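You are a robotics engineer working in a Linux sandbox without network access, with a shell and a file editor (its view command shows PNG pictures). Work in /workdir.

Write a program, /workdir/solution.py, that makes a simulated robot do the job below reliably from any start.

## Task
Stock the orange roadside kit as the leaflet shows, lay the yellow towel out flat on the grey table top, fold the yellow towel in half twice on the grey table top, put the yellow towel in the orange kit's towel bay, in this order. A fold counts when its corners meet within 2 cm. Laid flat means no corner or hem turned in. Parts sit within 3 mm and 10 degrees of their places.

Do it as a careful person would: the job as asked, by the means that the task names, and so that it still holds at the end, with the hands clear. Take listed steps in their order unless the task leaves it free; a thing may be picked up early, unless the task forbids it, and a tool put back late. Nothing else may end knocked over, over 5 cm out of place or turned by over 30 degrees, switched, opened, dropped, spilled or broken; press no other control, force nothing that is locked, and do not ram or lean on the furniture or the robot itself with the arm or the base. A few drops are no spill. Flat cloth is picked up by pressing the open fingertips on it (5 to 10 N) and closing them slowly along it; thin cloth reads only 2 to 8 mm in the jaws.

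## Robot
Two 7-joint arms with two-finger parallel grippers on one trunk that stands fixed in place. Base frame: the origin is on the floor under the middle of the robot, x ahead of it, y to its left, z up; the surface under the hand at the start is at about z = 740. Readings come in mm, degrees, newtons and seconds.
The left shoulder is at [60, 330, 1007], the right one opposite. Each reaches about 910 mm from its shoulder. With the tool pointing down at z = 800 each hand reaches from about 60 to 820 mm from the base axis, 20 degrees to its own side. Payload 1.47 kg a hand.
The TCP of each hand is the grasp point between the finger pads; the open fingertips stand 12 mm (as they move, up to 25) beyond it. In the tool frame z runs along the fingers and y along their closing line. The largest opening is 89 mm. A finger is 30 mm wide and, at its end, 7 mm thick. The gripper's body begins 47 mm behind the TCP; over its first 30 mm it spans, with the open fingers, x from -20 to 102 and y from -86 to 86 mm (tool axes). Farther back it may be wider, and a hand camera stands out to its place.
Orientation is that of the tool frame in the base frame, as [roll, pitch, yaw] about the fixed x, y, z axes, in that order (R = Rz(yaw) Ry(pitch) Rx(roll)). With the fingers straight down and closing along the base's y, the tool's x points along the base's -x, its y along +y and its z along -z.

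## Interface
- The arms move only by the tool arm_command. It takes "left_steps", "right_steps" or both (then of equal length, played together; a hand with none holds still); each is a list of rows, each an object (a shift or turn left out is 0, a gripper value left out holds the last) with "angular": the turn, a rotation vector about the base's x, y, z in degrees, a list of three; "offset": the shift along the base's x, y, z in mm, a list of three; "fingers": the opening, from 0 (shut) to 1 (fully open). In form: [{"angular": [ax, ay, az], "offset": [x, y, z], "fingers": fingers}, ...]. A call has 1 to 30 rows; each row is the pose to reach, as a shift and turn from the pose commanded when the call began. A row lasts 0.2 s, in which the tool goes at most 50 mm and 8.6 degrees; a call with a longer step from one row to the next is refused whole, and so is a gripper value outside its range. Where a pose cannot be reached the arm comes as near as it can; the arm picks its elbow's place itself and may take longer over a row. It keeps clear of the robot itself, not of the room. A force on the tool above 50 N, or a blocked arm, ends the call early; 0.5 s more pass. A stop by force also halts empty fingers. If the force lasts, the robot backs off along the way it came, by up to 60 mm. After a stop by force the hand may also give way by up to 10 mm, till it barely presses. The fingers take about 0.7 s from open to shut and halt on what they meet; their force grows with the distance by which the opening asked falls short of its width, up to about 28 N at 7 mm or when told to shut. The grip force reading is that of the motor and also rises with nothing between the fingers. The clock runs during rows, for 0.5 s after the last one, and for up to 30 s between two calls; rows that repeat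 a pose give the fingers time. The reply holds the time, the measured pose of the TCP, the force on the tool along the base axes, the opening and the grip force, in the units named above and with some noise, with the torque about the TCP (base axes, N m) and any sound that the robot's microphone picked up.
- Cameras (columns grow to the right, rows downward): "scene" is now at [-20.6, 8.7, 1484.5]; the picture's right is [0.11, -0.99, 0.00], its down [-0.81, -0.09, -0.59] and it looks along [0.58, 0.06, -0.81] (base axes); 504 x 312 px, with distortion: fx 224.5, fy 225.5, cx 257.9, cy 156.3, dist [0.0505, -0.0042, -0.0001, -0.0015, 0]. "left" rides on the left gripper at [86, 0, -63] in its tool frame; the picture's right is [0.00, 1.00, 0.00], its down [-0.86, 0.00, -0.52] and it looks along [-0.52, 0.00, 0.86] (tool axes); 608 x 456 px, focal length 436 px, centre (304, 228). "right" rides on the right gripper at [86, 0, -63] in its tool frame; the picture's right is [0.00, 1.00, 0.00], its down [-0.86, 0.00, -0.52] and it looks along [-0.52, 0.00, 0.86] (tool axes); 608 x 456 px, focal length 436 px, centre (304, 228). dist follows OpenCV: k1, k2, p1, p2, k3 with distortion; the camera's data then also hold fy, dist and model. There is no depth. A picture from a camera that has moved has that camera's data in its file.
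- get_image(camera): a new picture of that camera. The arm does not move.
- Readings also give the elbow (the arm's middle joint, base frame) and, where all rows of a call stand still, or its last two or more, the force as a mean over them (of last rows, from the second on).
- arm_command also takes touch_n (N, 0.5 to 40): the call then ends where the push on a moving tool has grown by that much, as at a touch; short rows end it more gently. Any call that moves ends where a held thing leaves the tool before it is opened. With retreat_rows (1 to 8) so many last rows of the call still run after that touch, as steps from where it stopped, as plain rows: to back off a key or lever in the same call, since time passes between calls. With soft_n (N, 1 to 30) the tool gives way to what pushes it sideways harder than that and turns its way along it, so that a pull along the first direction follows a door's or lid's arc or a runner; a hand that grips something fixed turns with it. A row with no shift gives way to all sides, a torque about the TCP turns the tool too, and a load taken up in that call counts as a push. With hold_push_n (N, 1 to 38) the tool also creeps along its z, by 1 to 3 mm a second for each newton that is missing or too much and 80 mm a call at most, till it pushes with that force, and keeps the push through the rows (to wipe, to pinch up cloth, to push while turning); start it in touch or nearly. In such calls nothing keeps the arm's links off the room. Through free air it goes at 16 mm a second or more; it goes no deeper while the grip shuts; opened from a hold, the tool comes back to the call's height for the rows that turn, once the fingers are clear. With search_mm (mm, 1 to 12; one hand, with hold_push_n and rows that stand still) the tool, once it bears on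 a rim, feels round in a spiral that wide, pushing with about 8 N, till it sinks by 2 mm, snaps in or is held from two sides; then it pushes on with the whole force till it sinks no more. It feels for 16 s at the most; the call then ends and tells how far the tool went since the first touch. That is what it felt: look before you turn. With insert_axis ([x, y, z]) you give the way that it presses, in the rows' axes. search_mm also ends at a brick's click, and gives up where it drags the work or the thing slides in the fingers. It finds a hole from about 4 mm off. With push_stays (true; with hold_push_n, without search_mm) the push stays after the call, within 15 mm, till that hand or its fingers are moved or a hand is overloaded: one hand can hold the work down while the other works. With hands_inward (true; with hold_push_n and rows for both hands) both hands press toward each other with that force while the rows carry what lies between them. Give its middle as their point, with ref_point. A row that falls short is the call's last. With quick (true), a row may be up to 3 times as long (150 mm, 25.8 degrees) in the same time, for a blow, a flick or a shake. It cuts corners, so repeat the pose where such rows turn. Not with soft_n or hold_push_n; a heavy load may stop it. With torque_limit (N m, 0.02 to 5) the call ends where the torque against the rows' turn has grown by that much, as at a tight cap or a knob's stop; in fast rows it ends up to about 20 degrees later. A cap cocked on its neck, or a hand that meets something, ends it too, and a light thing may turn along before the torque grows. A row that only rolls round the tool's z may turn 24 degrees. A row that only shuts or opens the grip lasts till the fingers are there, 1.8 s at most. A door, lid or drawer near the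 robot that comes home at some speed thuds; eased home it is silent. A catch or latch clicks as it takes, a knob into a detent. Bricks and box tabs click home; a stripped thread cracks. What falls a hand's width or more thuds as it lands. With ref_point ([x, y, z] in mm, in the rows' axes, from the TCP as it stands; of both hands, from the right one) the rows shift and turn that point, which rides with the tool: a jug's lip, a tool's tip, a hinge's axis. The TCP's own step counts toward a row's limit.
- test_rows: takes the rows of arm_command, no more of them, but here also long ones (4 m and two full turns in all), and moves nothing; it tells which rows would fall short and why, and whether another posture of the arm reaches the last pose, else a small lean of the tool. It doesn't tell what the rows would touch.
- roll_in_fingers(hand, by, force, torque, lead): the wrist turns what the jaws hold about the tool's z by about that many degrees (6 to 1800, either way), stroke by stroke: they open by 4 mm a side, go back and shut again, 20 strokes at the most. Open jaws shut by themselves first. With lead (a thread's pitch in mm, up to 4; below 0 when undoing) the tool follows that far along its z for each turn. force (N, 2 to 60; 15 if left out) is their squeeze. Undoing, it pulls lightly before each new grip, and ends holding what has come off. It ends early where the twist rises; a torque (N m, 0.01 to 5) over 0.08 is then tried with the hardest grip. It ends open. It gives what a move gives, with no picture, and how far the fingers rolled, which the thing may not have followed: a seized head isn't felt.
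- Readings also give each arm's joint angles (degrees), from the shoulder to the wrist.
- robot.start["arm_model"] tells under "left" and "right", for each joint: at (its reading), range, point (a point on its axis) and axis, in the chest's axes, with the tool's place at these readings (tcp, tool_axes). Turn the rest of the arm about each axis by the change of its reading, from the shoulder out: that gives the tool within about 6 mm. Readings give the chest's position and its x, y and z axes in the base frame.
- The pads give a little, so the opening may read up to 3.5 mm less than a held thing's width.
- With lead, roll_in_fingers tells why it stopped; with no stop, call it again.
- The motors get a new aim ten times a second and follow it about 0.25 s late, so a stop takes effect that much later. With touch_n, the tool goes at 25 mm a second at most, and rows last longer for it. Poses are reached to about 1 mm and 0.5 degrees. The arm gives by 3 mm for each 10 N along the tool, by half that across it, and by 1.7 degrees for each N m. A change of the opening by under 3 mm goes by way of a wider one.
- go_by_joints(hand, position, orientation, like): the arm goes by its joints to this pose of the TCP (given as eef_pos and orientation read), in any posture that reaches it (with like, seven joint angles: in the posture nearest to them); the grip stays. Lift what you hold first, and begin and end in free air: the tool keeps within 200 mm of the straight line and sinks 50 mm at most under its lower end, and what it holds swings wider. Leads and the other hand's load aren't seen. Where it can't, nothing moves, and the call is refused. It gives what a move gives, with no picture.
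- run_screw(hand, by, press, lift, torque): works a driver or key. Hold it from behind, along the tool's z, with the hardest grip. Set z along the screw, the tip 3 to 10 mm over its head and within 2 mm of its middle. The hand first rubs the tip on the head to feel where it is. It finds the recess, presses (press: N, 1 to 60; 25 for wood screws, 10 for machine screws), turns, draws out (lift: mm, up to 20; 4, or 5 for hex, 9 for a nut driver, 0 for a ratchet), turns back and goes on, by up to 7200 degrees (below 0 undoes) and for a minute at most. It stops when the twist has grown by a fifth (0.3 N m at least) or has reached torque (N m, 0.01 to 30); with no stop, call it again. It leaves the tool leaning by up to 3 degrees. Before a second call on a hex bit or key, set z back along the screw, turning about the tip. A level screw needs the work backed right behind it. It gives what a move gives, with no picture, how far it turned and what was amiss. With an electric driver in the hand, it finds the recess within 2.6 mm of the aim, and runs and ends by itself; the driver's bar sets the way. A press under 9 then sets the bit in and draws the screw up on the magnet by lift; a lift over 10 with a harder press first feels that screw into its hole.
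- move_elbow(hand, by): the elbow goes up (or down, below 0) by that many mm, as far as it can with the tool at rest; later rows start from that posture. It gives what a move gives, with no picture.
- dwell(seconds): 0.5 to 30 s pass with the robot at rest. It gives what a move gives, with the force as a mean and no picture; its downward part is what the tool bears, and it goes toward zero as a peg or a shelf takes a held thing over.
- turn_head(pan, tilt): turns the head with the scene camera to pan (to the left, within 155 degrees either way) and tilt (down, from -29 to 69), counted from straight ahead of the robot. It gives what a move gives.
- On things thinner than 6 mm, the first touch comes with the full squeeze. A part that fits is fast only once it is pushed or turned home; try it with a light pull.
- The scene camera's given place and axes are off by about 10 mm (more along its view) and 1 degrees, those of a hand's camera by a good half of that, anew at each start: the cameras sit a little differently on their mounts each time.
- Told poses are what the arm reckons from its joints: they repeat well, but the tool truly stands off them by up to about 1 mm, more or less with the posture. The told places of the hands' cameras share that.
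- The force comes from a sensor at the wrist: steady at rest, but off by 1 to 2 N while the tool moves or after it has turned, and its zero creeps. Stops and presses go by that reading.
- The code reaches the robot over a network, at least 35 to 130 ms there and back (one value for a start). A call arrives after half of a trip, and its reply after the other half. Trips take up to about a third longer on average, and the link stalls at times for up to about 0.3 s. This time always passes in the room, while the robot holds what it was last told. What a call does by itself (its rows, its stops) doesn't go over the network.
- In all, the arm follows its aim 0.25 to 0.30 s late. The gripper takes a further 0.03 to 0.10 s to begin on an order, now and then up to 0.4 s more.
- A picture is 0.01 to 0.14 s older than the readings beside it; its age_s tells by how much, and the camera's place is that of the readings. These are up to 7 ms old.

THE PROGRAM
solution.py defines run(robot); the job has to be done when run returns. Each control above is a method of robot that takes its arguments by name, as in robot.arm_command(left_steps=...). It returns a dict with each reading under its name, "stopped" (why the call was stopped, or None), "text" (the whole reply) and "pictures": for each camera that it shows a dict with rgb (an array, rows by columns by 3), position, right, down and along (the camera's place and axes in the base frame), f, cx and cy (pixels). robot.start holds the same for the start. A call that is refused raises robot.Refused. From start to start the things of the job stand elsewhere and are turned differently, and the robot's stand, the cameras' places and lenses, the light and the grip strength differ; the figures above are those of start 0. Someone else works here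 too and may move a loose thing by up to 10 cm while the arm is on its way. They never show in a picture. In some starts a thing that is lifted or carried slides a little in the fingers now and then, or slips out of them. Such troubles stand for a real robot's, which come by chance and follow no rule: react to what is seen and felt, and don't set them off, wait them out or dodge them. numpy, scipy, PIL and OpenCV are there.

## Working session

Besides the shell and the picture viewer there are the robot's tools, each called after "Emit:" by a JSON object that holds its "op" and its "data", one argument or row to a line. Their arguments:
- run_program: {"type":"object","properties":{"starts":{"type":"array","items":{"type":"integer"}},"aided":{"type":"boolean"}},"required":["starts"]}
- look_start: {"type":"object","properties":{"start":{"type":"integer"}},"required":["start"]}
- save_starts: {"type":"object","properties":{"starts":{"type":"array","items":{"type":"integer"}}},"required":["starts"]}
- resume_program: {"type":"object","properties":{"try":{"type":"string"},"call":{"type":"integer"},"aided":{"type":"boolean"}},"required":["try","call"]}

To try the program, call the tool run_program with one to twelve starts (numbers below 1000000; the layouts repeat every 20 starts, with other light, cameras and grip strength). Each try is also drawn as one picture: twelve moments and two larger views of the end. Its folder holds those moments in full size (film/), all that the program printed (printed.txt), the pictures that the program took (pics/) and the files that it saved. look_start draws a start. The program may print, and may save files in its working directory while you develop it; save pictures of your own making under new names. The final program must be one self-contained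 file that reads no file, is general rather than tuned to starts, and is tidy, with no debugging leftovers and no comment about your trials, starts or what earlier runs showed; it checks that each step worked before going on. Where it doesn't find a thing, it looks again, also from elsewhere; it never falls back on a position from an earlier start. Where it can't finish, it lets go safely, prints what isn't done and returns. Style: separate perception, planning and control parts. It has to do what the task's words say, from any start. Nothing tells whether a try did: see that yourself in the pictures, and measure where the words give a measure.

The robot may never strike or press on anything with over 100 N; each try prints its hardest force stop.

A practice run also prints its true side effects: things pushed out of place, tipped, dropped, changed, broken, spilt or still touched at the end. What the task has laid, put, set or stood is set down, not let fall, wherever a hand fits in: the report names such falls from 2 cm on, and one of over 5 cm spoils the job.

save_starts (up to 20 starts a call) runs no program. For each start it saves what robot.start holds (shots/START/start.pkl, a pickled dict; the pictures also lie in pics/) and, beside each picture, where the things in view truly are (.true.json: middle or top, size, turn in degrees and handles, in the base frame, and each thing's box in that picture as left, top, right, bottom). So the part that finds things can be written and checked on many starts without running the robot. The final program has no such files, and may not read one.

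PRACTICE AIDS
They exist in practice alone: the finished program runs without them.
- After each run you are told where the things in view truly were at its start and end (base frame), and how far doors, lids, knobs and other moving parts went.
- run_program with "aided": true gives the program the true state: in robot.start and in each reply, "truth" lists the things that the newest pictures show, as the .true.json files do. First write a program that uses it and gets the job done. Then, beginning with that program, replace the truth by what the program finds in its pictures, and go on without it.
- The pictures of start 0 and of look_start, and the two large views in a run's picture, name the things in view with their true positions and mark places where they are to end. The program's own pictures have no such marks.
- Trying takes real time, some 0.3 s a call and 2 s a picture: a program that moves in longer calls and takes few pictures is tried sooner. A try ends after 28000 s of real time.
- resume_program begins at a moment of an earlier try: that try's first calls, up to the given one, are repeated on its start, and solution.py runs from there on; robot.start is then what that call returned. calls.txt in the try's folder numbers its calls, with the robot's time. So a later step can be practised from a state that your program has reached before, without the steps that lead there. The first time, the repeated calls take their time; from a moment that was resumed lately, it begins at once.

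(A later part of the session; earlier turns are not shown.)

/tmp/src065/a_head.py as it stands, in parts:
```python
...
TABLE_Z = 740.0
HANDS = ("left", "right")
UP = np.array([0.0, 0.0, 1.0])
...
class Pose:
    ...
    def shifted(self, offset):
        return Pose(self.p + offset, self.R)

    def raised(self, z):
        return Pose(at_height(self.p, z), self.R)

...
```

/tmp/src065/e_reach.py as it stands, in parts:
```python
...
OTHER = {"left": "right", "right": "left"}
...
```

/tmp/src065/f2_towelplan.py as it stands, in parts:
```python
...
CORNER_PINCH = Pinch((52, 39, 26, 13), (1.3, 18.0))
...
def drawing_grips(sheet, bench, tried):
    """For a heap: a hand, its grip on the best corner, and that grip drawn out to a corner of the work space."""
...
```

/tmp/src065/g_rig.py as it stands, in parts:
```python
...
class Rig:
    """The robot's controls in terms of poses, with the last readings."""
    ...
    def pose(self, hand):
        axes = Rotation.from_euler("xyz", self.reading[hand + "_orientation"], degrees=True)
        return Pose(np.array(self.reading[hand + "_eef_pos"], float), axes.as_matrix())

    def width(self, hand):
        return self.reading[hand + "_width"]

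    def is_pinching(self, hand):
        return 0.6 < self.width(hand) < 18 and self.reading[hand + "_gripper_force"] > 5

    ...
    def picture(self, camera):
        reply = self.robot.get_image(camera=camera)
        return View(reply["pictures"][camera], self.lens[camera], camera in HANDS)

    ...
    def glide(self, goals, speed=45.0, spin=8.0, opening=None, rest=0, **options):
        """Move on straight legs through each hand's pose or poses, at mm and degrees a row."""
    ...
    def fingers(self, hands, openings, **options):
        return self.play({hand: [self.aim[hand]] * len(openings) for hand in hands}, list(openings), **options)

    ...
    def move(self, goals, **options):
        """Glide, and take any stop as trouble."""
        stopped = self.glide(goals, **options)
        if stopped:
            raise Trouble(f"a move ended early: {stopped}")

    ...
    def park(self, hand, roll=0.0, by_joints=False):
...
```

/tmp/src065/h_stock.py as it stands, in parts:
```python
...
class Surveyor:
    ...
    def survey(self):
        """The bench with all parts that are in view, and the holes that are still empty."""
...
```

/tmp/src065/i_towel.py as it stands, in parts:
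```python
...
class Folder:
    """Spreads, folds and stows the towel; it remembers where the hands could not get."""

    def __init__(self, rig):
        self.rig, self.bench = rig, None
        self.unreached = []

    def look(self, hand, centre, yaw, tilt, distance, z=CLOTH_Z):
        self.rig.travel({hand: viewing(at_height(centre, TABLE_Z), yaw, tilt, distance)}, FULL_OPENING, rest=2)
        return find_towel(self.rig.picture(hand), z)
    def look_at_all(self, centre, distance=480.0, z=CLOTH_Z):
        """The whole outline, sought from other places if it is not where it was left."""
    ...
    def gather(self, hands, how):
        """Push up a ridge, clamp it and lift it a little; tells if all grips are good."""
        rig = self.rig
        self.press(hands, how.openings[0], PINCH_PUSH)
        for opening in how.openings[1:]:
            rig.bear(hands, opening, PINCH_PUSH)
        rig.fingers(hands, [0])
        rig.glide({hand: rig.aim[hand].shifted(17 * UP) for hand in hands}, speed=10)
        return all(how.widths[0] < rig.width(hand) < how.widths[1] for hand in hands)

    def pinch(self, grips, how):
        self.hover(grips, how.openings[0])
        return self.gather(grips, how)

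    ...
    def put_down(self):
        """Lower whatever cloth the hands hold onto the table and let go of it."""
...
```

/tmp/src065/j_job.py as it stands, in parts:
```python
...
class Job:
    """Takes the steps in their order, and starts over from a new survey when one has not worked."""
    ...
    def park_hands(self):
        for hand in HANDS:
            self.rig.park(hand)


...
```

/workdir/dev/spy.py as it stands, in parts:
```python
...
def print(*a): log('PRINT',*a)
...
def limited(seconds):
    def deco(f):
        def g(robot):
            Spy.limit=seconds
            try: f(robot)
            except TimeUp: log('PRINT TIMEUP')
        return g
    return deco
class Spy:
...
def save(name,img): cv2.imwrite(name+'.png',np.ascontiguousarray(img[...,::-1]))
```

View /workdir/runs/065_start1021/film.png

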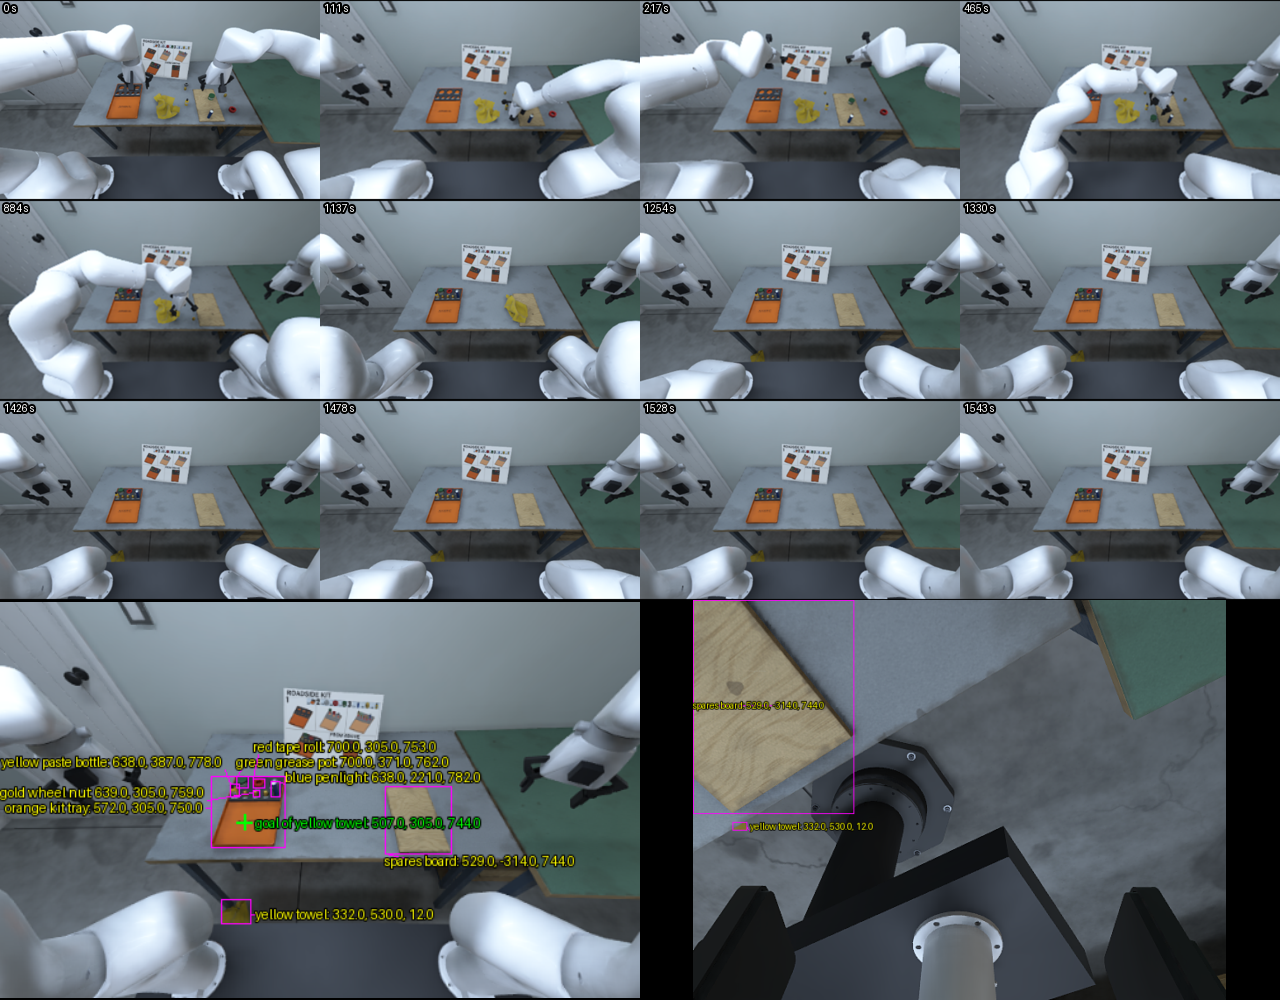

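View /workdir/runs/065_start1029/film.png

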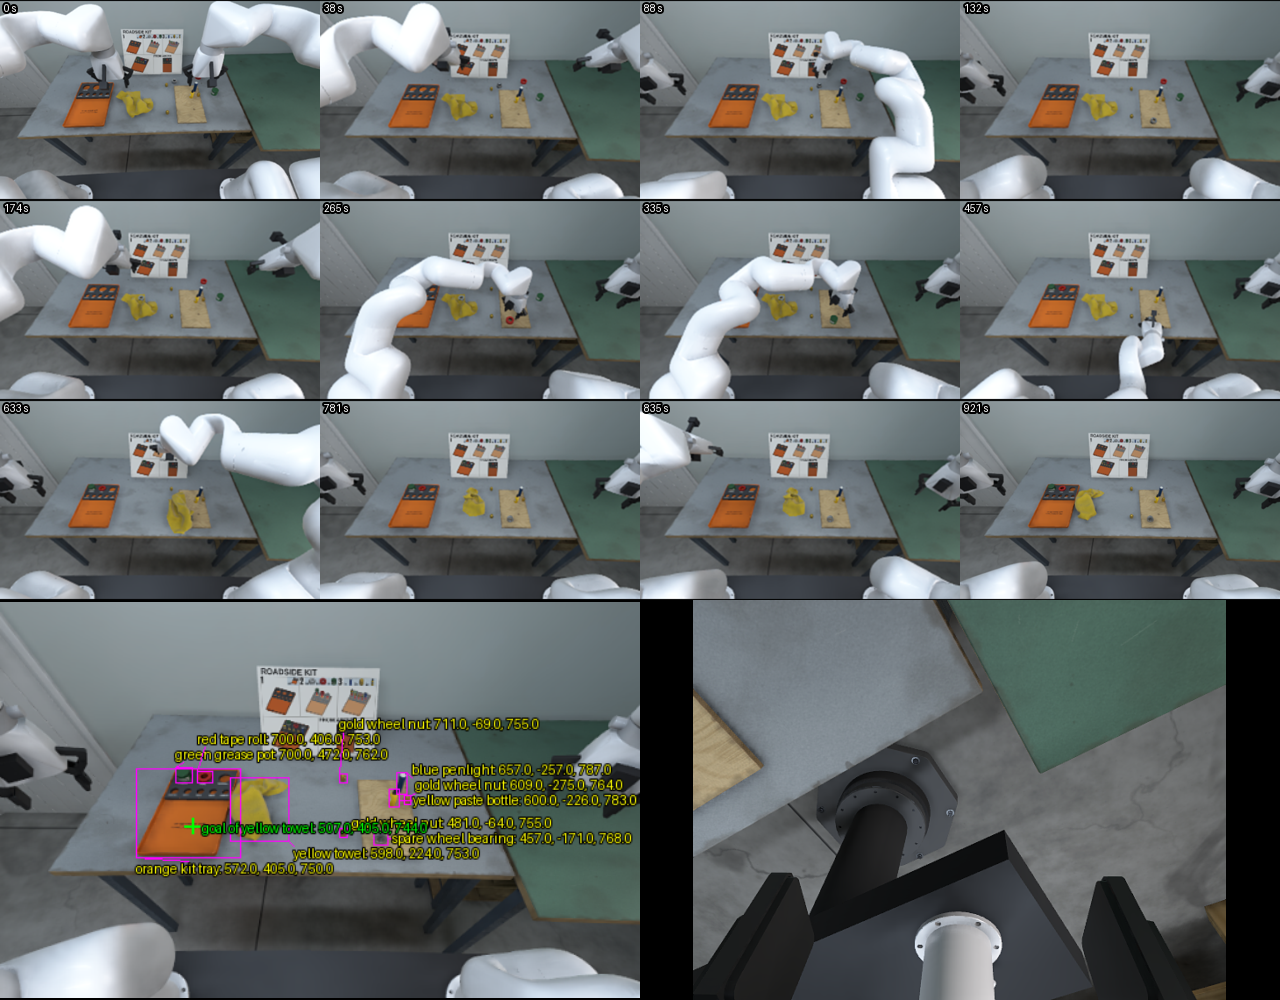

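```bash
cd /workdir; grep -n "def is_pinching" -B6 -A8 src/g_rig.py; sed -n 82,112p src/g_rig.py; grep -n "def park" -A16 src/g_rig.py; grep -n "def travel" -A30 src/g_rig.py; grep -n "is_pinching" src/*.py; sed -n 133,148p src/i_towel.py; ls runs/065_start1021 runs/065_start1021/film; ls runs/065_start1021/pics | grep -E "^(69[0-9]|70[0-4])"
```

```text
33-        axes = Rotation.from_euler("xyz", self.reading[hand + "_orientation"], degrees=True)
34-        return Pose(np.array(self.reading[hand + "_eef_pos"], float), axes.as_matrix())
35-
36-    def width(self, hand):
37-        return self.reading[hand + "_width"]
38-
39:    def is_pinching(self, hand):
40-        return 0.6 < self.width(hand) < 18 and self.reading[hand + "_gripper_force"] > 5
41-
42-    def wrench(self, hand):
43-        return np.r_[self.reading[hand + "_contact_force"], self.reading[hand + "_moment"]] - self.zero[hand]
44-
45-    def force(self, hand):
46-        return self.wrench(hand)[:3]
47-
                for pose in path]

    def play(self, paths, openings=None, **options):
        """Run pose lists of equal length, with one opening (mm) a row; gives the reason of a stop."""
        first, count = 0, len(next(iter(paths.values())))
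        while first < count:
            size = min(self._rows_in_call(hand, path[first:first + 30]) for hand, path in paths.items())
            chunks = {hand: path[first:first + size] for hand, path in paths.items()}
            steps = {hand + "_steps": self.rows(hand, chunk) for hand, chunk in chunks.items()}
            for rows in steps.values():
                for row, opening in zip(rows, [] if openings is None else openings[first:]):
                    row["fingers"] = float(np.clip(opening / FULL_OPENING, 0, 1))
            self.reading = self.robot.arm_command(**steps, **options)
            stopped = self.reading["stopped"] or next((key for key in self.reading if "out of reach" in key), None)
            for hand, chunk in chunks.items():
                self._note_aim(hand, chunk[-1], "hold_push_n" in options)
            if stopped:
                return stopped
            first += size
        return None

    def _rows_in_call(self, hand, path):
        """A call's turn is kept under half a turn, where rotation vectors flip."""
        turns = (norm(rotvec_of(pose.R @ self.aim[hand].R.T)) for pose in path)
        return next((k for k, angle in enumerate(turns) if k and angle > 160), len(path))

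    def _note_aim(self, hand, asked, pushed=False):
        """Rows count from the commanded pose, which lies deeper than the measured one under a push."""
        now = self.pose(hand)
        push = -self.force(hand) @ now.R[:, 2]
        if pushed or (push > 3 and (asked.p - now.p) @ now.R[:, 2] > 1):
203:    def park(self, hand, roll=0.0, by_joints=False):
204-        place = np.array([380.0, 520.0 * SIDE[hand], 1040.0])
205-        home = Pose(place, tool_axes(azimuth(hand, place) + roll))
206-        if self.aim[hand].p[2] < 900:
207-            self.glide({hand: leaned(hand, self.aim[hand].raised(930))}, speed=70, spin=16)
208-        if by_joints or self.is_twisted(hand, roll):
209-            if norm(self.aim[hand].p - place) > 150:
210-                swing = turn(UP * wrap(azimuth(hand, place) - azimuth(hand, self.aim[hand].p)))
211-                self.glide({hand: Pose(place, tool_axes(tool_yaw(swing @ self.aim[hand].R)))}, speed=70, spin=16)
212-            if self.repose(hand, home):
213-                return
214-        if not self.is_at(hand, home) and self.glide({hand: home}, speed=70, spin=16):
215-            self.repose(hand, home)
216-
217-
190:    def travel(self, goals, opening=None, rest=0):
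191-        """Go briskly through free air; an arm that is twisted or cannot follow is first put into its easy posture."""
192-        rolls = {hand: wrist_roll(hand, goal.p, tool_yaw(goal.R)) for hand, goal in goals.items()}
193-        for hand, goal in goals.items():
194-            _, roll = self._yaw_change(hand, self.aim[hand], goal, self.roll(hand))
195-            if self.is_twisted(hand, rolls[hand]) or abs(roll - rolls[hand]) > 220:
196-                self.park(hand, rolls[hand], by_joints=True)
197-        stopped = self.glide(goals, speed=70, spin=16, opening=opening, rest=rest)
198-        if stopped or any(abs(self.joints(hand)[2]) > 95 for hand in goals):
199-            for hand in goals:
200-                self.park(hand, rolls[hand], by_joints=True)
201-            self.move(goals, speed=70, spin=16, opening=opening, rest=rest)
202-
203-    def park(self, hand, roll=0.0, by_joints=False):
204-        place = np.array([380.0, 520.0 * SIDE[hand], 1040.0])
205-        home = Pose(place, tool_axes(azimuth(hand, place) + roll))
206-        if self.aim[hand].p[2] < 900:
207-            self.glide({hand: leaned(hand, self.aim[hand].raised(930))}, speed=70, spin=16)
208-        if by_joints or self.is_twisted(hand, roll):
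209-            if norm(self.aim[hand].p - place) > 150:
210-                swing = turn(UP * wrap(azimuth(hand, place) - azimuth(hand, self.aim[hand].p)))
211-                self.glide({hand: Pose(place, tool_axes(tool_yaw(swing @ self.aim[hand].R)))}, speed=70, spin=16)
212-            if self.repose(hand, home):
213-                return
214-        if not self.is_at(hand, home) and self.glide({hand: home}, speed=70, spin=16):
215-            self.repose(hand, home)
216-
217-
src/g_rig.py:39:    def is_pinching(self, hand):
src/i_towel.py:123:        holding = [hand for hand in HANDS if rig.is_pinching(hand)]
    def trail(self, sheet, middle, ways, points):
        """Let the towel hang from one corner, and lay it down in a line; gives where that corner ends."""
        hand, grip, _ = drawing_grips(sheet, self.bench, self.unreached) or (None, None, None)
        if not hand:
            return None
        self.rig.park(OTHER[hand])
        if self.pinch({hand: grip}, CORNER_PINCH):
            self.rig.move({hand: trailing_path(hand, grip, sheet, self.bench, middle, ways, points)}, speed=20)
        self.unpinch([hand])
        return self.rig.aim[hand].p[:2]

    def move_aside(self):
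        """Take the towel off whatever it may cover."""
        sheet = self.look_at_all(self.bench.middle)
        self.trail(sheet, np.array([self.bench.middle[0], freest_lane(sheet, self.bench)]), (0,), SHORT_TRAIL)

runs/065_start1021:
calls.txt
film
film.png
pics
printed.txt
solution.py

runs/065_start1021/film:
00_0s.png
01_111s.png
02_217s.png
03_465s.png
04_884s.png
05_1137s.png
06_1254s.png
07_1330s.png
08_1426s.png
09_1478s.png
10_1528s.png
11_1543s.png
690_right.json
690_right.png
692_left.json
692_left.png
693_right.json
693_right.png
695_left.json
695_left.png
696_right.json
696_right.png
698_left.json
698_left.png
699_right.json
699_right.png
701_left.json
701_left.png
702_right.json
702_right.png
704_left.json
704_left.png
```

```bash
cd /workdir; python - <<'E'
import glob,json,os
from PIL import Image, ImageDraw
d='runs/065_start1021/'
calls=[l.split() for l in open(d+'calls.txt') if l.strip() and l.split()[0].isdigit()]
n=sum(1 for c in calls if c[-1]=='get_image' and int(c[0])<=700)
fs=sorted(glob.glob(d+'pics/*.png'),key=lambda f:int(os.path.basename(f).split('_')[0]))
print(n,len(fs),sum(1 for c in calls if c[-1]=='get_image'))
print(open(fs[-1][:-4]+'.json').read()[:400])
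sel=[f for f in fs if 660<=int(os.path.basename(f).split('_')[0])<=722 ]
print([os.path.basename(f) for f in sel])
sel=[f for f in sel if 'right' not in f][:12]
W=Image.new('RGB',(1216,684))
for k,f in enumerate(sel):
    im=Image.open(f).resize((304,228)); j=json.load(open(f[:-4]+'.json'))
    ImageDraw.Draw(im).text((3,3),os.path.basename(f)+str([int(x) for x in j['position']]),fill='red'); W.paste(im,(k%4*304,k//4*228))
W.save('/tmp/m.png')
E
grep -n "def fingers" -A10 src/g_rig.py; grep -n "def release" -A14 src/i_towel.py; sed -n 8,27p src/g_rig.py
```

```text
261 431 428
{"position": [-15.4, -0.1, 1490.5], "right": [-0.0015, -1.0, 0.0], "down": [-0.7664, 0.0012, -0.6424], "along": [0.6424, -0.001, -0.7664], "f": 190.0, "cx": 257.9, "cy": 156.3, "fy": 190.8, "dist": [0.0505, -0.0042, -0.0001, -0.0015, 0], "model": "radial", "age_s": 0.024}
['664_left.png', '666_left.png', '668_left.png', '674_left.png', '683_left.png', '687_scene.png', '689_left.png', '690_right.png', '692_left.png', '693_right.png', '695_left.png', '696_right.png', '698_left.png', '699_right.png', '701_left.png', '702_right.png', '704_left.png', '705_right.png', '707_left.png', '708_right.png', '710_right.png', '712_left.png', '713_right.png', '715_left.png', '716_right.png', '718_left.png', '719_right.png', '722_left.png']
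155:    def fingers(self, hands, openings, **options):
156-        return self.play({hand: [self.aim[hand]] * len(openings) for hand in hands}, list(openings), **options)
157-
158-    def bear(self, hands, opening, push, rows=1, drift=0.0):
159-        """Keep the fingertips pressed down at an opening, and turn the hands so that both tips share the load."""
160-        paths = {hand: [Pose(self.aim[hand].p + drift,
161-                             self.aim[hand].R @ turn([TURN_PER_TORQUE * self.rocking(hand), 0, 0]))] * rows
162-                 for hand in hands}
163-        return self.play(paths, [opening] * rows, hold_push_n=self.push_reading(hands, push))
164-
165-    def rest(self, seconds=0.5):
108:    def release(self, hands, opening):
109-        """Open, and draw the fingers off the cloth along their own length, the hands parting a little."""
110-        rig = self.rig
111-        rig.fingers(hands, [opening])
112-        middle = np.mean([rig.aim[hand].p for hand in hands], axis=0)
113-        paths = {}
114-        for hand in hands:
115-            aim, outward = rig.aim[hand], unit(rig.aim[hand].p - middle)
116-            paths[hand] = [aim.shifted(8 * outward - 62 * aim.R[:, 2]),
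117-                           Pose(at_height(aim.p + 25 * outward, TABLE_Z + 150), tool_axes(tool_yaw(aim.R)))]
118-        rig.glide({hand: [leaned(hand, pose, 5) for pose in path] for hand, path in paths.items()}, speed=22)
119-
120-    def put_down(self):
121-        """Lower whatever cloth the hands hold onto the table and let go of it."""
122-        rig = self.rig


class Trouble(Exception):
    """A step did not work; the message says which."""


class Rig:
    """The robot's controls in terms of poses, with the last readings."""

    def __init__(self, robot):
        self.robot = robot
        self.reading = robot.start
        self.aim = {hand: self.pose(hand) for hand in HANDS}
        self.lens = {camera: Lens(picture) for camera, picture in robot.start["pictures"].items()}
        self.zero = {hand: np.zeros(6) for hand in HANDS}
        self.roll_sign = {}
        for hand in HANDS:
            model = robot.start["arm_model"][hand]
            self.roll_sign[hand] = -np.sign(np.dot(model["axis"][6], self.aim[hand].R[:, 2]))
```

View /tmp/m.png

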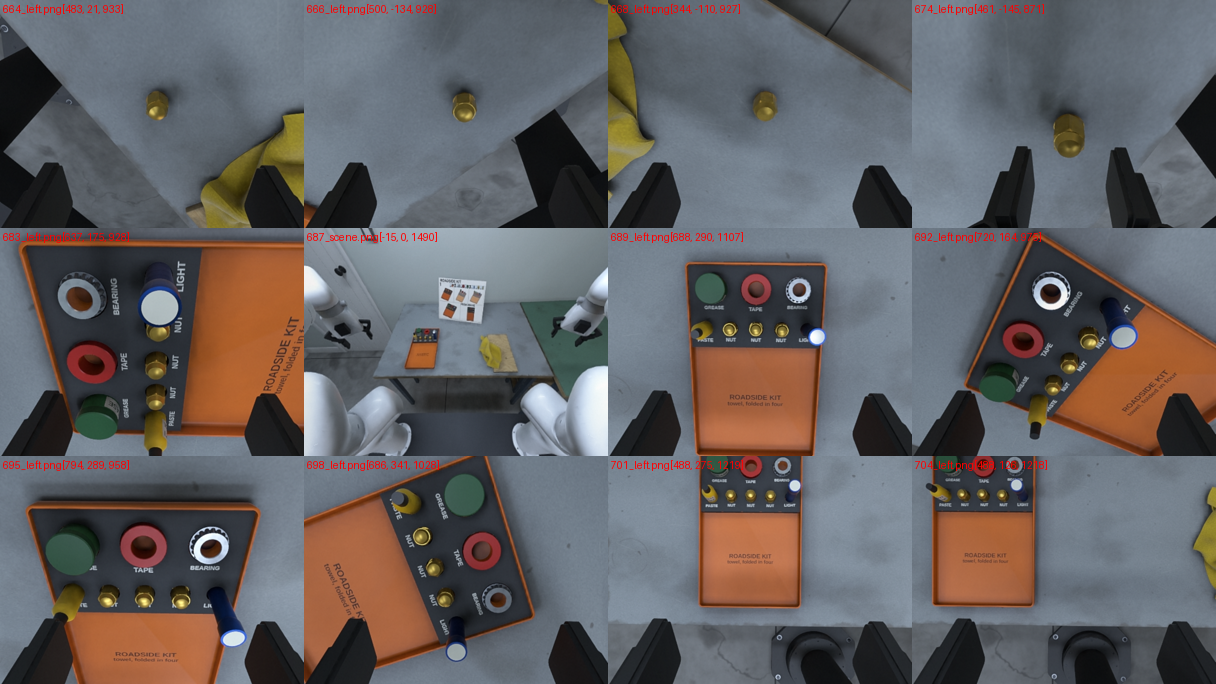

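```bash
cd /workdir; python - <<'E'
import glob,json,os
from PIL import Image, ImageDraw
d='runs/065_start1021/'
fs=sorted(glob.glob(d+'pics/*.png'),key=lambda f:int(os.path.basename(f).split('_')[0]))
k=next(i for i,f in enumerate(fs) if 'scene' in f and int(os.path.basename(f).split('_')[0])>690)
sel=fs[k-1:k+3]
W=Image.new('RGB',(1216,912))
for k,f in enumerate(sel):
    im=Image.open(f).resize((608,456)); j=json.load(open(f[:-4]+'.json'))
    ImageDraw.Draw(im).text((3,3),os.path.basename(f)+str([int(x) for x in j['position']]),fill='red'); W.paste(im,(k%2*608,k//2*456))
W.save('/tmp/m.png')
E
sed -n 112,154p src/g_rig.py; sed -n 74,81p src/g_rig.py; grep -n "def survey" -A22 src/*.py
```

```text
        if pushed or (push > 3 and (asked.p - now.p) @ now.R[:, 2] > 1):
            now = now.shifted(now.R[:, 2] * GIVE_PER_NEWTON * max(push, 0))
        keep_place = not pushed and norm(now.p - asked.p) < 1.6
        keep_turn = norm(rotvec_of(now.R @ asked.R.T)) < (2.0 if pushed else 0.9)
        self.aim[hand] = Pose(asked.p if keep_place else now.p, asked.R if keep_turn else now.R)

    def is_at(self, hand, pose, within=6.0):
        now = self.pose(hand)
        return norm(now.p - pose.p) < within and norm(rotvec_of(now.R @ pose.R.T)) < within / 2

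    def _yaw_change(self, hand, start, goal, roll):
        """The way round that keeps the last joint near its middle, and that joint's angle after it."""
        swing = wrap(azimuth(hand, goal.p) - azimuth(hand, start.p))
        change = wrap(tool_yaw(goal.R) - tool_yaw(start.R))
        if abs(roll + change - swing) > 195:
            change -= 360 * np.sign(roll + change - swing)
        return change, roll + change - swing

    def glide(self, goals, speed=45.0, spin=8.0, opening=None, rest=0, **options):
        """Move on straight legs through each hand's pose or poses, at mm and degrees a row."""
        legs = {hand: goal if isinstance(goal, list) else [goal] for hand, goal in goals.items()}
        paths = {hand: [] for hand in goals}
        rolls = {hand: self.roll(hand) for hand in goals}
        for ends in zip(*legs.values()):
            moves, count = {}, 1
            for hand, end in zip(legs, ends):
                start = paths[hand][-1] if paths[hand] else self.aim[hand]
                yaw, rolls[hand] = self._yaw_change(hand, start, end, rolls[hand])
                lean = rotvec_of(turn([0, 0, -yaw]) @ end.R @ start.R.T)
                moves[hand] = start, end.p - start.p, yaw, lean
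                count = max(count, math.ceil(max(norm(end.p - start.p) / speed, norm(lean + UP * yaw) / spin)))
            for hand, (start, shift, yaw, lean) in moves.items():
                paths[hand] += [Pose(start.p + shift * t, turn(UP * yaw * t) @ turn(lean * t) @ start.R)
                                for t in np.arange(1, count + 1) / count]
        paths = {hand: path + path[-1:] * rest for hand, path in paths.items()}
        if speed > 49 or spin > 8.4:
            options["quick"] = True
        count = len(next(iter(paths.values())))
        return self.play(paths, None if opening is None else [opening] * count, **options)

    def shift(self, hand, offset, **options):
        return self.glide({hand: self.aim[hand].shifted(offset)}, **options)


    def picture(self, camera):
        reply = self.robot.get_image(camera=camera)
        return View(reply["pictures"][camera], self.lens[camera], camera in HANDS)

    def rows(self, hand, path):
        aim = self.aim[hand]
        return [{"offset": (pose.p - aim.p).tolist(), "angular": rotvec_of(pose.R @ aim.R.T).tolist()}
src/h_stock.py:40:    def survey(self):
src/h_stock.py-41-        """The bench with all parts that are in view, and the holes that are still empty."""
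src/h_stock.py-42-        rough, shift = self.overview(), next(self.shifts)
src/h_stock.py-43-        targets = {"left": rough.tray.apply(FOAM_MIDDLE), "right": rough.board.centre}
src/h_stock.py-44-        close = self.views(targets, (((-50, 0), 0, 20, 365), (shift / 2, -60, 0, 265), (0, 0, 0, 245), (0, 70, 20, 285)))
src/h_stock.py-45-        for hand, z in zip(HANDS, (FOAM_Z, BOARD_Z)):
src/h_stock.py-46-            if hand not in self.calibrated and not calibrate(self.rig.lens[hand], close[hand], targets[hand], z):
src/h_stock.py-47-                raise Trouble(f"the {hand} camera could not be calibrated")
src/h_stock.py-48-            self.calibrated.add(hand)
src/h_stock.py-49-        targets = {"left": rough.middle + shift + [0, 170], "right": rough.middle + shift - [0, 290]}
src/h_stock.py-50-        near = self.views(targets, [((-30, y), 0, 31, 470) for y in (150, 0, -150)])
src/h_stock.py-51-        aside = self.views({"right": targets["right"]}, [((-30, -250), 0, 31, 470)])
src/h_stock.py-52-        far = self.views(targets, [((190, y), 0, 45, 480) for y in (-150, 0, 150)])
src/h_stock.py-53-        wide = {hand: near[hand] + aside.get(hand, []) + far[hand] for hand in HANDS}
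src/h_stock.py-54-        bench, empty = read_bench(rough, close, wide)
src/h_stock.py-55-        if not bench:
src/h_stock.py-56-            raise Trouble("the tray or the board is no longer where it was seen")
src/h_stock.py-57-        return bench, empty
src/h_stock.py-58-
src/h_stock.py-59-
src/h_stock.py-60-# =============================================================================
src/h_stock.py-61-# Control: the parts
src/h_stock.py-62-# =============================================================================
```

View /tmp/m.png

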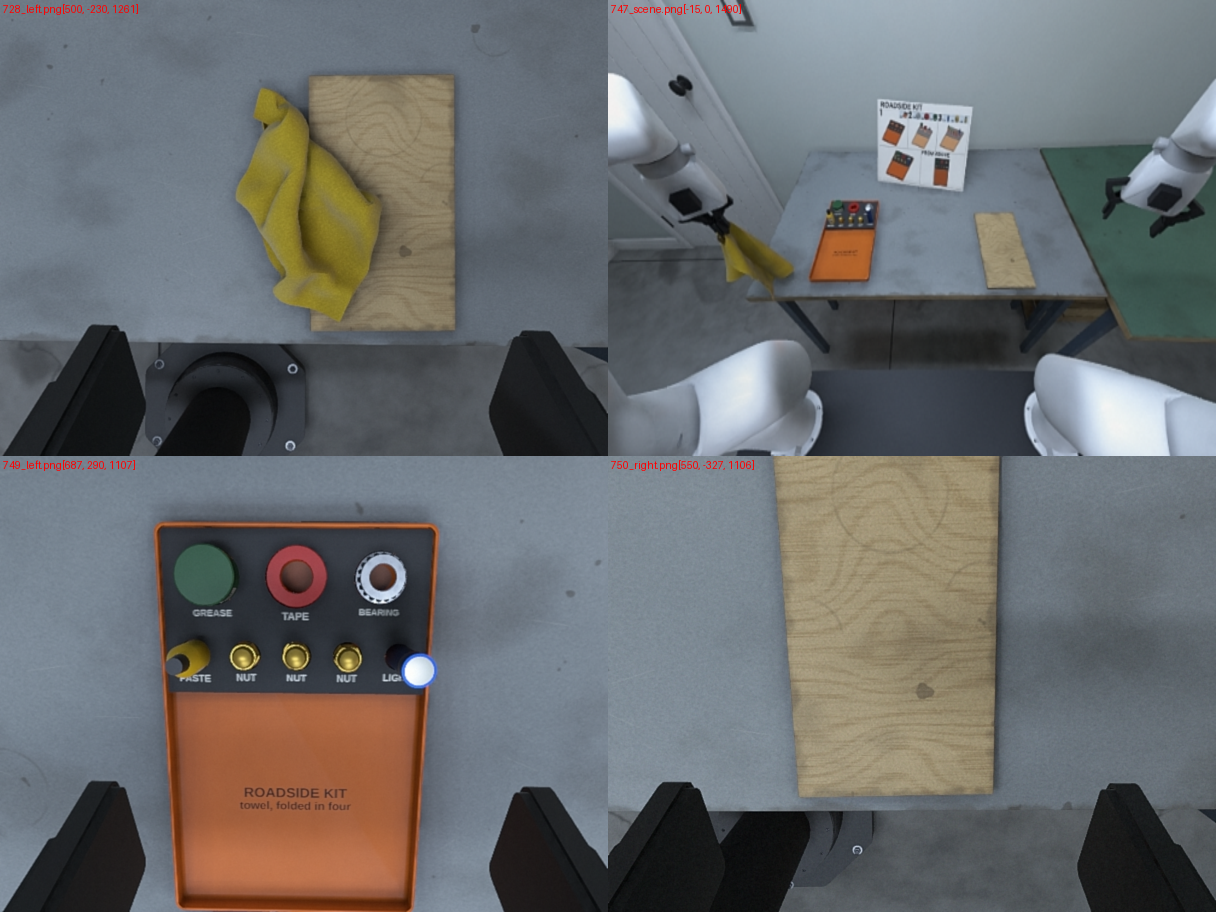

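```bash
cd /workdir; python - <<'E'
p='src/i_towel.py'; s=open(p).read()
def sub(a,b):
    global s
    assert s.count(a)==1,(a,s.count(a)); s=s.replace(a,b)
sub('it remembers where the hands could not get."""','it remembers where the hands could not get, and which have shut on it."""')
sub('        self.unreached = []\n','        self.unreached, self.shut = [], set()\n') if s.count('        self.unreached = []\n')==1 else print('MANY',s.count('self.unreached = []'))
sub('''        rig.fingers(hands, [0])
        rig.glide({hand: rig.aim[hand].shifted(17 * UP)''','''        rig.fingers(hands, [0])
        self.shut.update(hands)
        rig.glide({hand: rig.aim[hand].shifted(17 * UP)''')
sub('''        rig.fingers(hands, [opening])
        middle =''','''        rig.fingers(hands, [opening])
        self.shut.difference_update(hands)
        middle =''')
sub('''        holding = [hand for hand in HANDS if rig.is_pinching(hand)]
''','''        shut, self.shut = [hand for hand in HANDS if hand in self.shut and rig.width(hand) < 18], set()
        holding = [hand for hand in HANDS if rig.is_pinching(hand)] or shut
''')
open(p,'w').write(s)
E
sed -n 5,12p src/i_towel.py; sed -n 90,135p src/i_towel.py
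cat > dev/pd.py <<'E'
def _test(robot):
    job = Job(robot)
    bench, empty = job.surveyor.survey()
    f, rig = job.folder, job.rig
    f.bench = replace(bench, towel=None)
    sheet = f.look_at_all(f.bench.middle)
    hand, grip, _ = drawing_grips(sheet, f.bench, [])
    rig.park(OTHER[hand])
    _bi.print('pinch', f.pinch({hand: grip}, CORNER_PINCH), f.shut)
    rig.move({hand: rig.aim[hand].raised(TABLE_Z + 300)}, speed=25)
    _bi.print('held', rig.width(hand), rig.reading[hand + '_gripper_force'])
    Rig.is_pinching = lambda self, hand: False
    f.put_down()
    _bi.print('after', rig.width(hand), f.shut, rig.pose(hand).p)
    job.park_hands(); f.put_down(); rig.picture('scene')
    _bi.print('end')
Spy.real = 420
run = limited(400)(lambda r: _test(Spy(r)))
E
sh dev/mk.sh dev/pd.py; head -6 runs/065_start1026/calls.txt
```

```text
class Folder:
    """Spreads, folds and stows the towel; it remembers where the hands could not get, and which have shut on it."""

    def __init__(self, rig):
        self.rig, self.bench = rig, None
        self.unreached, self.shut = [], set()

    def look(self, hand, centre, yaw, tilt, distance, z=CLOTH_Z):

    def unpinch(self, hands, drift=(0.0, 0.0)):
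        """Set a ridge down and spread it out with the fingertips, which meanwhile drift to one side."""
        rig = self.rig
        rig.glide({hand: Pose(at_height(rig.aim[hand].p, self.bench.floor(rig.aim[hand].p) + 36),
                              tool_axes(tool_yaw(rig.aim[hand].R))) for hand in hands}, speed=10, rest=3)
        rig.tare(hands)
        rig.glide({hand: rig.aim[hand].shifted(-7 * UP) for hand in hands})
        rig.fingers(hands, [10])
        rig.bear(hands, 10, 8, rows=2)
        for opening in (28, 46, 58):
            rig.bear(hands, opening, 8, drift=at_height(drift, 0) / 3)
        rig.glide({hand: leaned(hand, rig.aim[hand].raised(TABLE_Z + 140)) for hand in hands}, speed=25)

    def part_hands(self):
        aim = self.rig.aim
        self.rig.glide({hand: leaned(hand, aim[hand].shifted([0, 90 * SIDE[hand], 0]).raised(TABLE_Z + 180))
                        if aim[hand].p[2] < TABLE_Z + 180 else aim[hand] for hand in HANDS})

    def release(self, hands, opening):
        """Open, and draw the fingers off the cloth along their own length, the hands parting a little."""
        rig = self.rig
        rig.fingers(hands, [opening])
        self.shut.difference_update(hands)
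        middle = np.mean([rig.aim[hand].p for hand in hands], axis=0)
        paths = {}
        for hand in hands:
            aim, outward = rig.aim[hand], unit(rig.aim[hand].p - middle)
            paths[hand] = [aim.shifted(8 * outward - 62 * aim.R[:, 2]),
                           Pose(at_height(aim.p + 25 * outward, TABLE_Z + 150), tool_axes(tool_yaw(aim.R)))]
        rig.glide({hand: [leaned(hand, pose, 5) for pose in path] for hand, path in paths.items()}, speed=22)

    def put_down(self):
        """Lower whatever cloth the hands hold onto the table and let go of it."""
        rig = self.rig
        shut, self.shut = [hand for hand in HANDS if hand in self.shut and rig.width(hand) < 18], set()
        holding = [hand for hand in HANDS if rig.is_pinching(hand)] or shut
        if len(holding) == 1:
            rig.park(OTHER[holding[0]])
        if holding:
            middle = np.mean([rig.pose(hand).p[:2] for hand in holding], axis=0)
            grips = {hand: Grip(rig.pose(hand).p[:2] - middle, tool_yaw(rig.pose(hand).R)) for hand in holding}
            height = max(rig.pose(holding[0]).p[2] - TABLE_Z, 120)
            rig.glide(stroke(grips, self.bench.middle, 0, ((-80, height, 0), (30, 45, 0))), speed=25)
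            self.release(holding, 50)

1 1.8 s arm_command
2 5.2 s go_by_joints
3 7.8 s arm_command
4 11.8 s go_by_joints
5 12.9 s turn_head
6 13.0 s get_image
```

Emit:
{"op": "resume_program", "data": {
  "try": "065_start1026",
  "call": 1,
  "aided": false
}}

```text
start 1026: the program ran to its end; ended at 103 s after 59 calls; force stops 0; side effects: none; picture: runs/066_start1026/film.png
truly, at the start (base frame, mm): green grease pot middle [456.0, -196.0, 767.0], turned 120.0 degrees; red tape roll middle [792.0, -237.0, 749.0], turned 77.0 degrees; spare wheel bearing middle [727.0, -320.0, 750.0], turned -34.0 degrees; yellow paste bottle middle [445.0, -412.0, 774.0], turned 178.0 degrees; gold wheel nut middle [516.0, -391.0, 755.0], turned 69.0 degrees; gold wheel nut middle [371.0, -321.0, 764.0], turned -61.0 degrees; gold wheel nut middle [675.0, -130.0, 755.0], turned 51.0 degrees; blue penlight middle [690.0, -398.0, 778.0], turned 30.0 degrees; yellow towel middle [468.0, 3.0, 755.0], its own corners [[546.0, 80.0, 741.0], [539.0, -78.0, 741.0], [451.0, -109.0, 741.0], [393.0, 37.0, 742.0]], 37% lying open; grey table top top [670.0, 45.0, 740.0], turned -90.0 degrees; orange kit's towel bay top [457.0, 355.0, 744.0], turned -90.0 degrees; spares board middle [510.0, -255.0, 744.0], turned -90.0 degrees; orange kit tray middle [522.0, 355.0, 750.0], turned -90.0 degrees
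truly, at the end (base frame, mm): green grease pot middle [456.0, -196.0, 767.0], turned 120.0 degrees; red tape roll middle [792.0, -237.0, 749.0], turned 77.0 degrees; spare wheel bearing middle [727.0, -320.0, 750.0], turned -34.0 degrees; yellow paste bottle middle [445.0, -412.0, 774.0], turned 178.0 degrees; gold wheel nut middle [516.0, -391.0, 755.0], turned 69.0 degrees; gold wheel nut middle [371.0, -321.0, 764.0], turned -61.0 degrees; gold wheel nut middle [675.0, -130.0, 755.0], turned 51.0 degrees; blue penlight middle [690.0, -398.0, 778.0], turned 30.0 degrees; yellow towel middle [448.0, 67.0, 756.0], its own corners [[479.0, 48.0, 742.0], [529.0, 16.0, 741.0], [440.0, -2.0, 750.0], [404.0, 50.0, 741.0]], 27% lying open; grey table top top [670.0, 45.0, 740.0], turned -90.0 degrees; orange kit's towel bay top [457.0, 355.0, 744.0], turned -90.0 degrees; orange kit tray middle [522.0, 355.0, 750.0], turned -90.0 degrees; spares board middle [510.0, -255.0, 744.0], turned -90.0 degrees
pinch True {'right'}
held 3.2 4.0
after 50.4 set() [531.9  38.7 890.6]
end
```

```bash
cd /workdir; cat src/*.py > solution.py
```

```text
(no output)
```

```bash
cd /workdir; python - <<'E'
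p='src/i_towel.py'; s=open(p).read()
a='        holding = [hand for hand in HANDS if rig.is_pinching(hand)] or shut\n'
assert s.count(a)==1
s=s.replace(a,'        holding = [hand for hand in HANDS if rig.is_pinching(hand) or (hand in shut and rig.width(hand) > 0.6)] or shut\n')
open(p,'w').write(s)
E
cat src/*.py > solution.py
timeout 60 python - <<'E'
import solution as s, numpy as np, types
def case(widths, forces, shut):
    calls=[]
    rig=s.Rig.__new__(s.Rig)
    rig.reading={}
    for h,w,f,y in zip(s.HANDS,widths,forces,(140,-140)):
        rig.reading.update({h+'_width':w,h+'_gripper_force':f,h+'_eef_pos':[450,y,1000],h+'_orientation':[-180,0,-180]})
    rig.aim={h:rig.pose(h) for h in s.HANDS}
    rig.park=lambda h:calls.append(('park',h)); rig.glide=lambda g,**k:calls.append(('glide',list(g))); rig.fingers=lambda h,o:calls.append(('open',list(h)))
    f=s.Folder(rig); f.bench=types.SimpleNamespace(middle=np.array([480.,0])); f.shut=set(shut); f.put_down(); print(widths,forces,shut,calls,f.shut)
case((3,3),(4,7),s.HANDS); case((3,88),(4,0),['left']); case((0,3),(4,4),s.HANDS); case((58,58),(0,0),s.HANDS); case((0,88),(9,0),[])
E
diff /tmp/solution065_tidy.py solution.py; grep -nE "open\(|imwrite|pickle|truth|import time|Spy|_Capped" solution.py; grep -n "^import\|^from" solution.py; wc -l solution.py
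```

```text
(3, 3) (4, 7) ('left', 'right') [('glide', ['left', 'right']), ('open', ['left', 'right']), ('glide', ['left', 'right'])] set()
(3, 88) (4, 0) ['left'] [('park', 'right'), ('glide', ['left']), ('open', ['left']), ('glide', ['left'])] set()
(0, 3) (4, 4) ('left', 'right') [('park', 'left'), ('glide', ['right']), ('open', ['right']), ('glide', ['right'])] set()
(58, 58) (0, 0) ('left', 'right') [] set()
(0, 88) (9, 0) [] [] set()
2157c2157
<     """Spreads, folds and stows the towel; it remembers where the hands could not get."""
---
>     """Spreads, folds and stows the towel; it remembers where the hands could not get, and which have shut on it."""
2161c2161
<         self.unreached = []
---
>         self.unreached, self.shut = [], set()
2218a2219
>         self.shut.update(hands)
2262a2264
>         self.shut.difference_update(hands)
2274c2276,2277
<         holding = [hand for hand in HANDS if rig.is_pinching(hand)]
---
>         shut, self.shut = [hand for hand in HANDS if hand in self.shut and rig.width(hand) < 18], set()
>         holding = [hand for hand in HANDS if rig.is_pinching(hand) or (hand in shut and rig.width(hand) > 0.6)] or shut
968:def lies_open(sheet):
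1368:    def is_open(self, hand, pose, opening, roll, room, height=1):
1413:                if self.is_open(hand, hold.pose, self.part.kind.width + GRIP_PLAY, roll, room):
1416:                        if self.is_open(hand, place, move.last_opening, roll, room, -1 if final else 1):
2368:        while lies_open(sheet) and not self.unreached:
2389:            turn_over, heaped = turn_over or lies_open(sheet), (heaped + 1) * (sheet.share < 0.62)
7:import functools
8:import itertools
9:import math
10:from dataclasses import dataclass, field, replace
12:import cv2
13:import numpy as np
14:from scipy import ndimage, optimize
15:from scipy.spatial.transform import Rotation
2521 solution.py
```

View /workdir/runs/065_start1039/film.png

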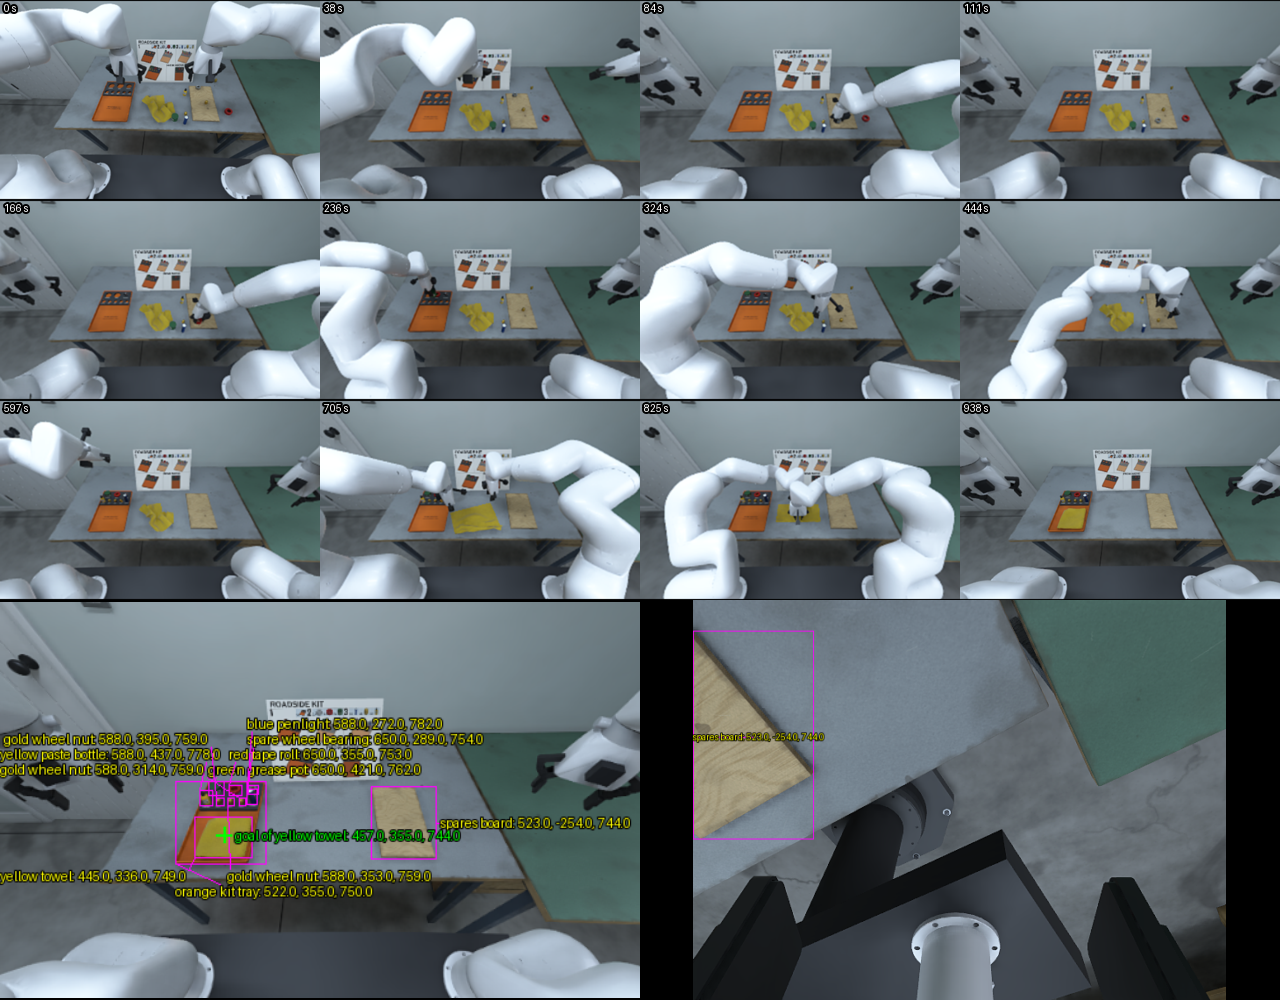

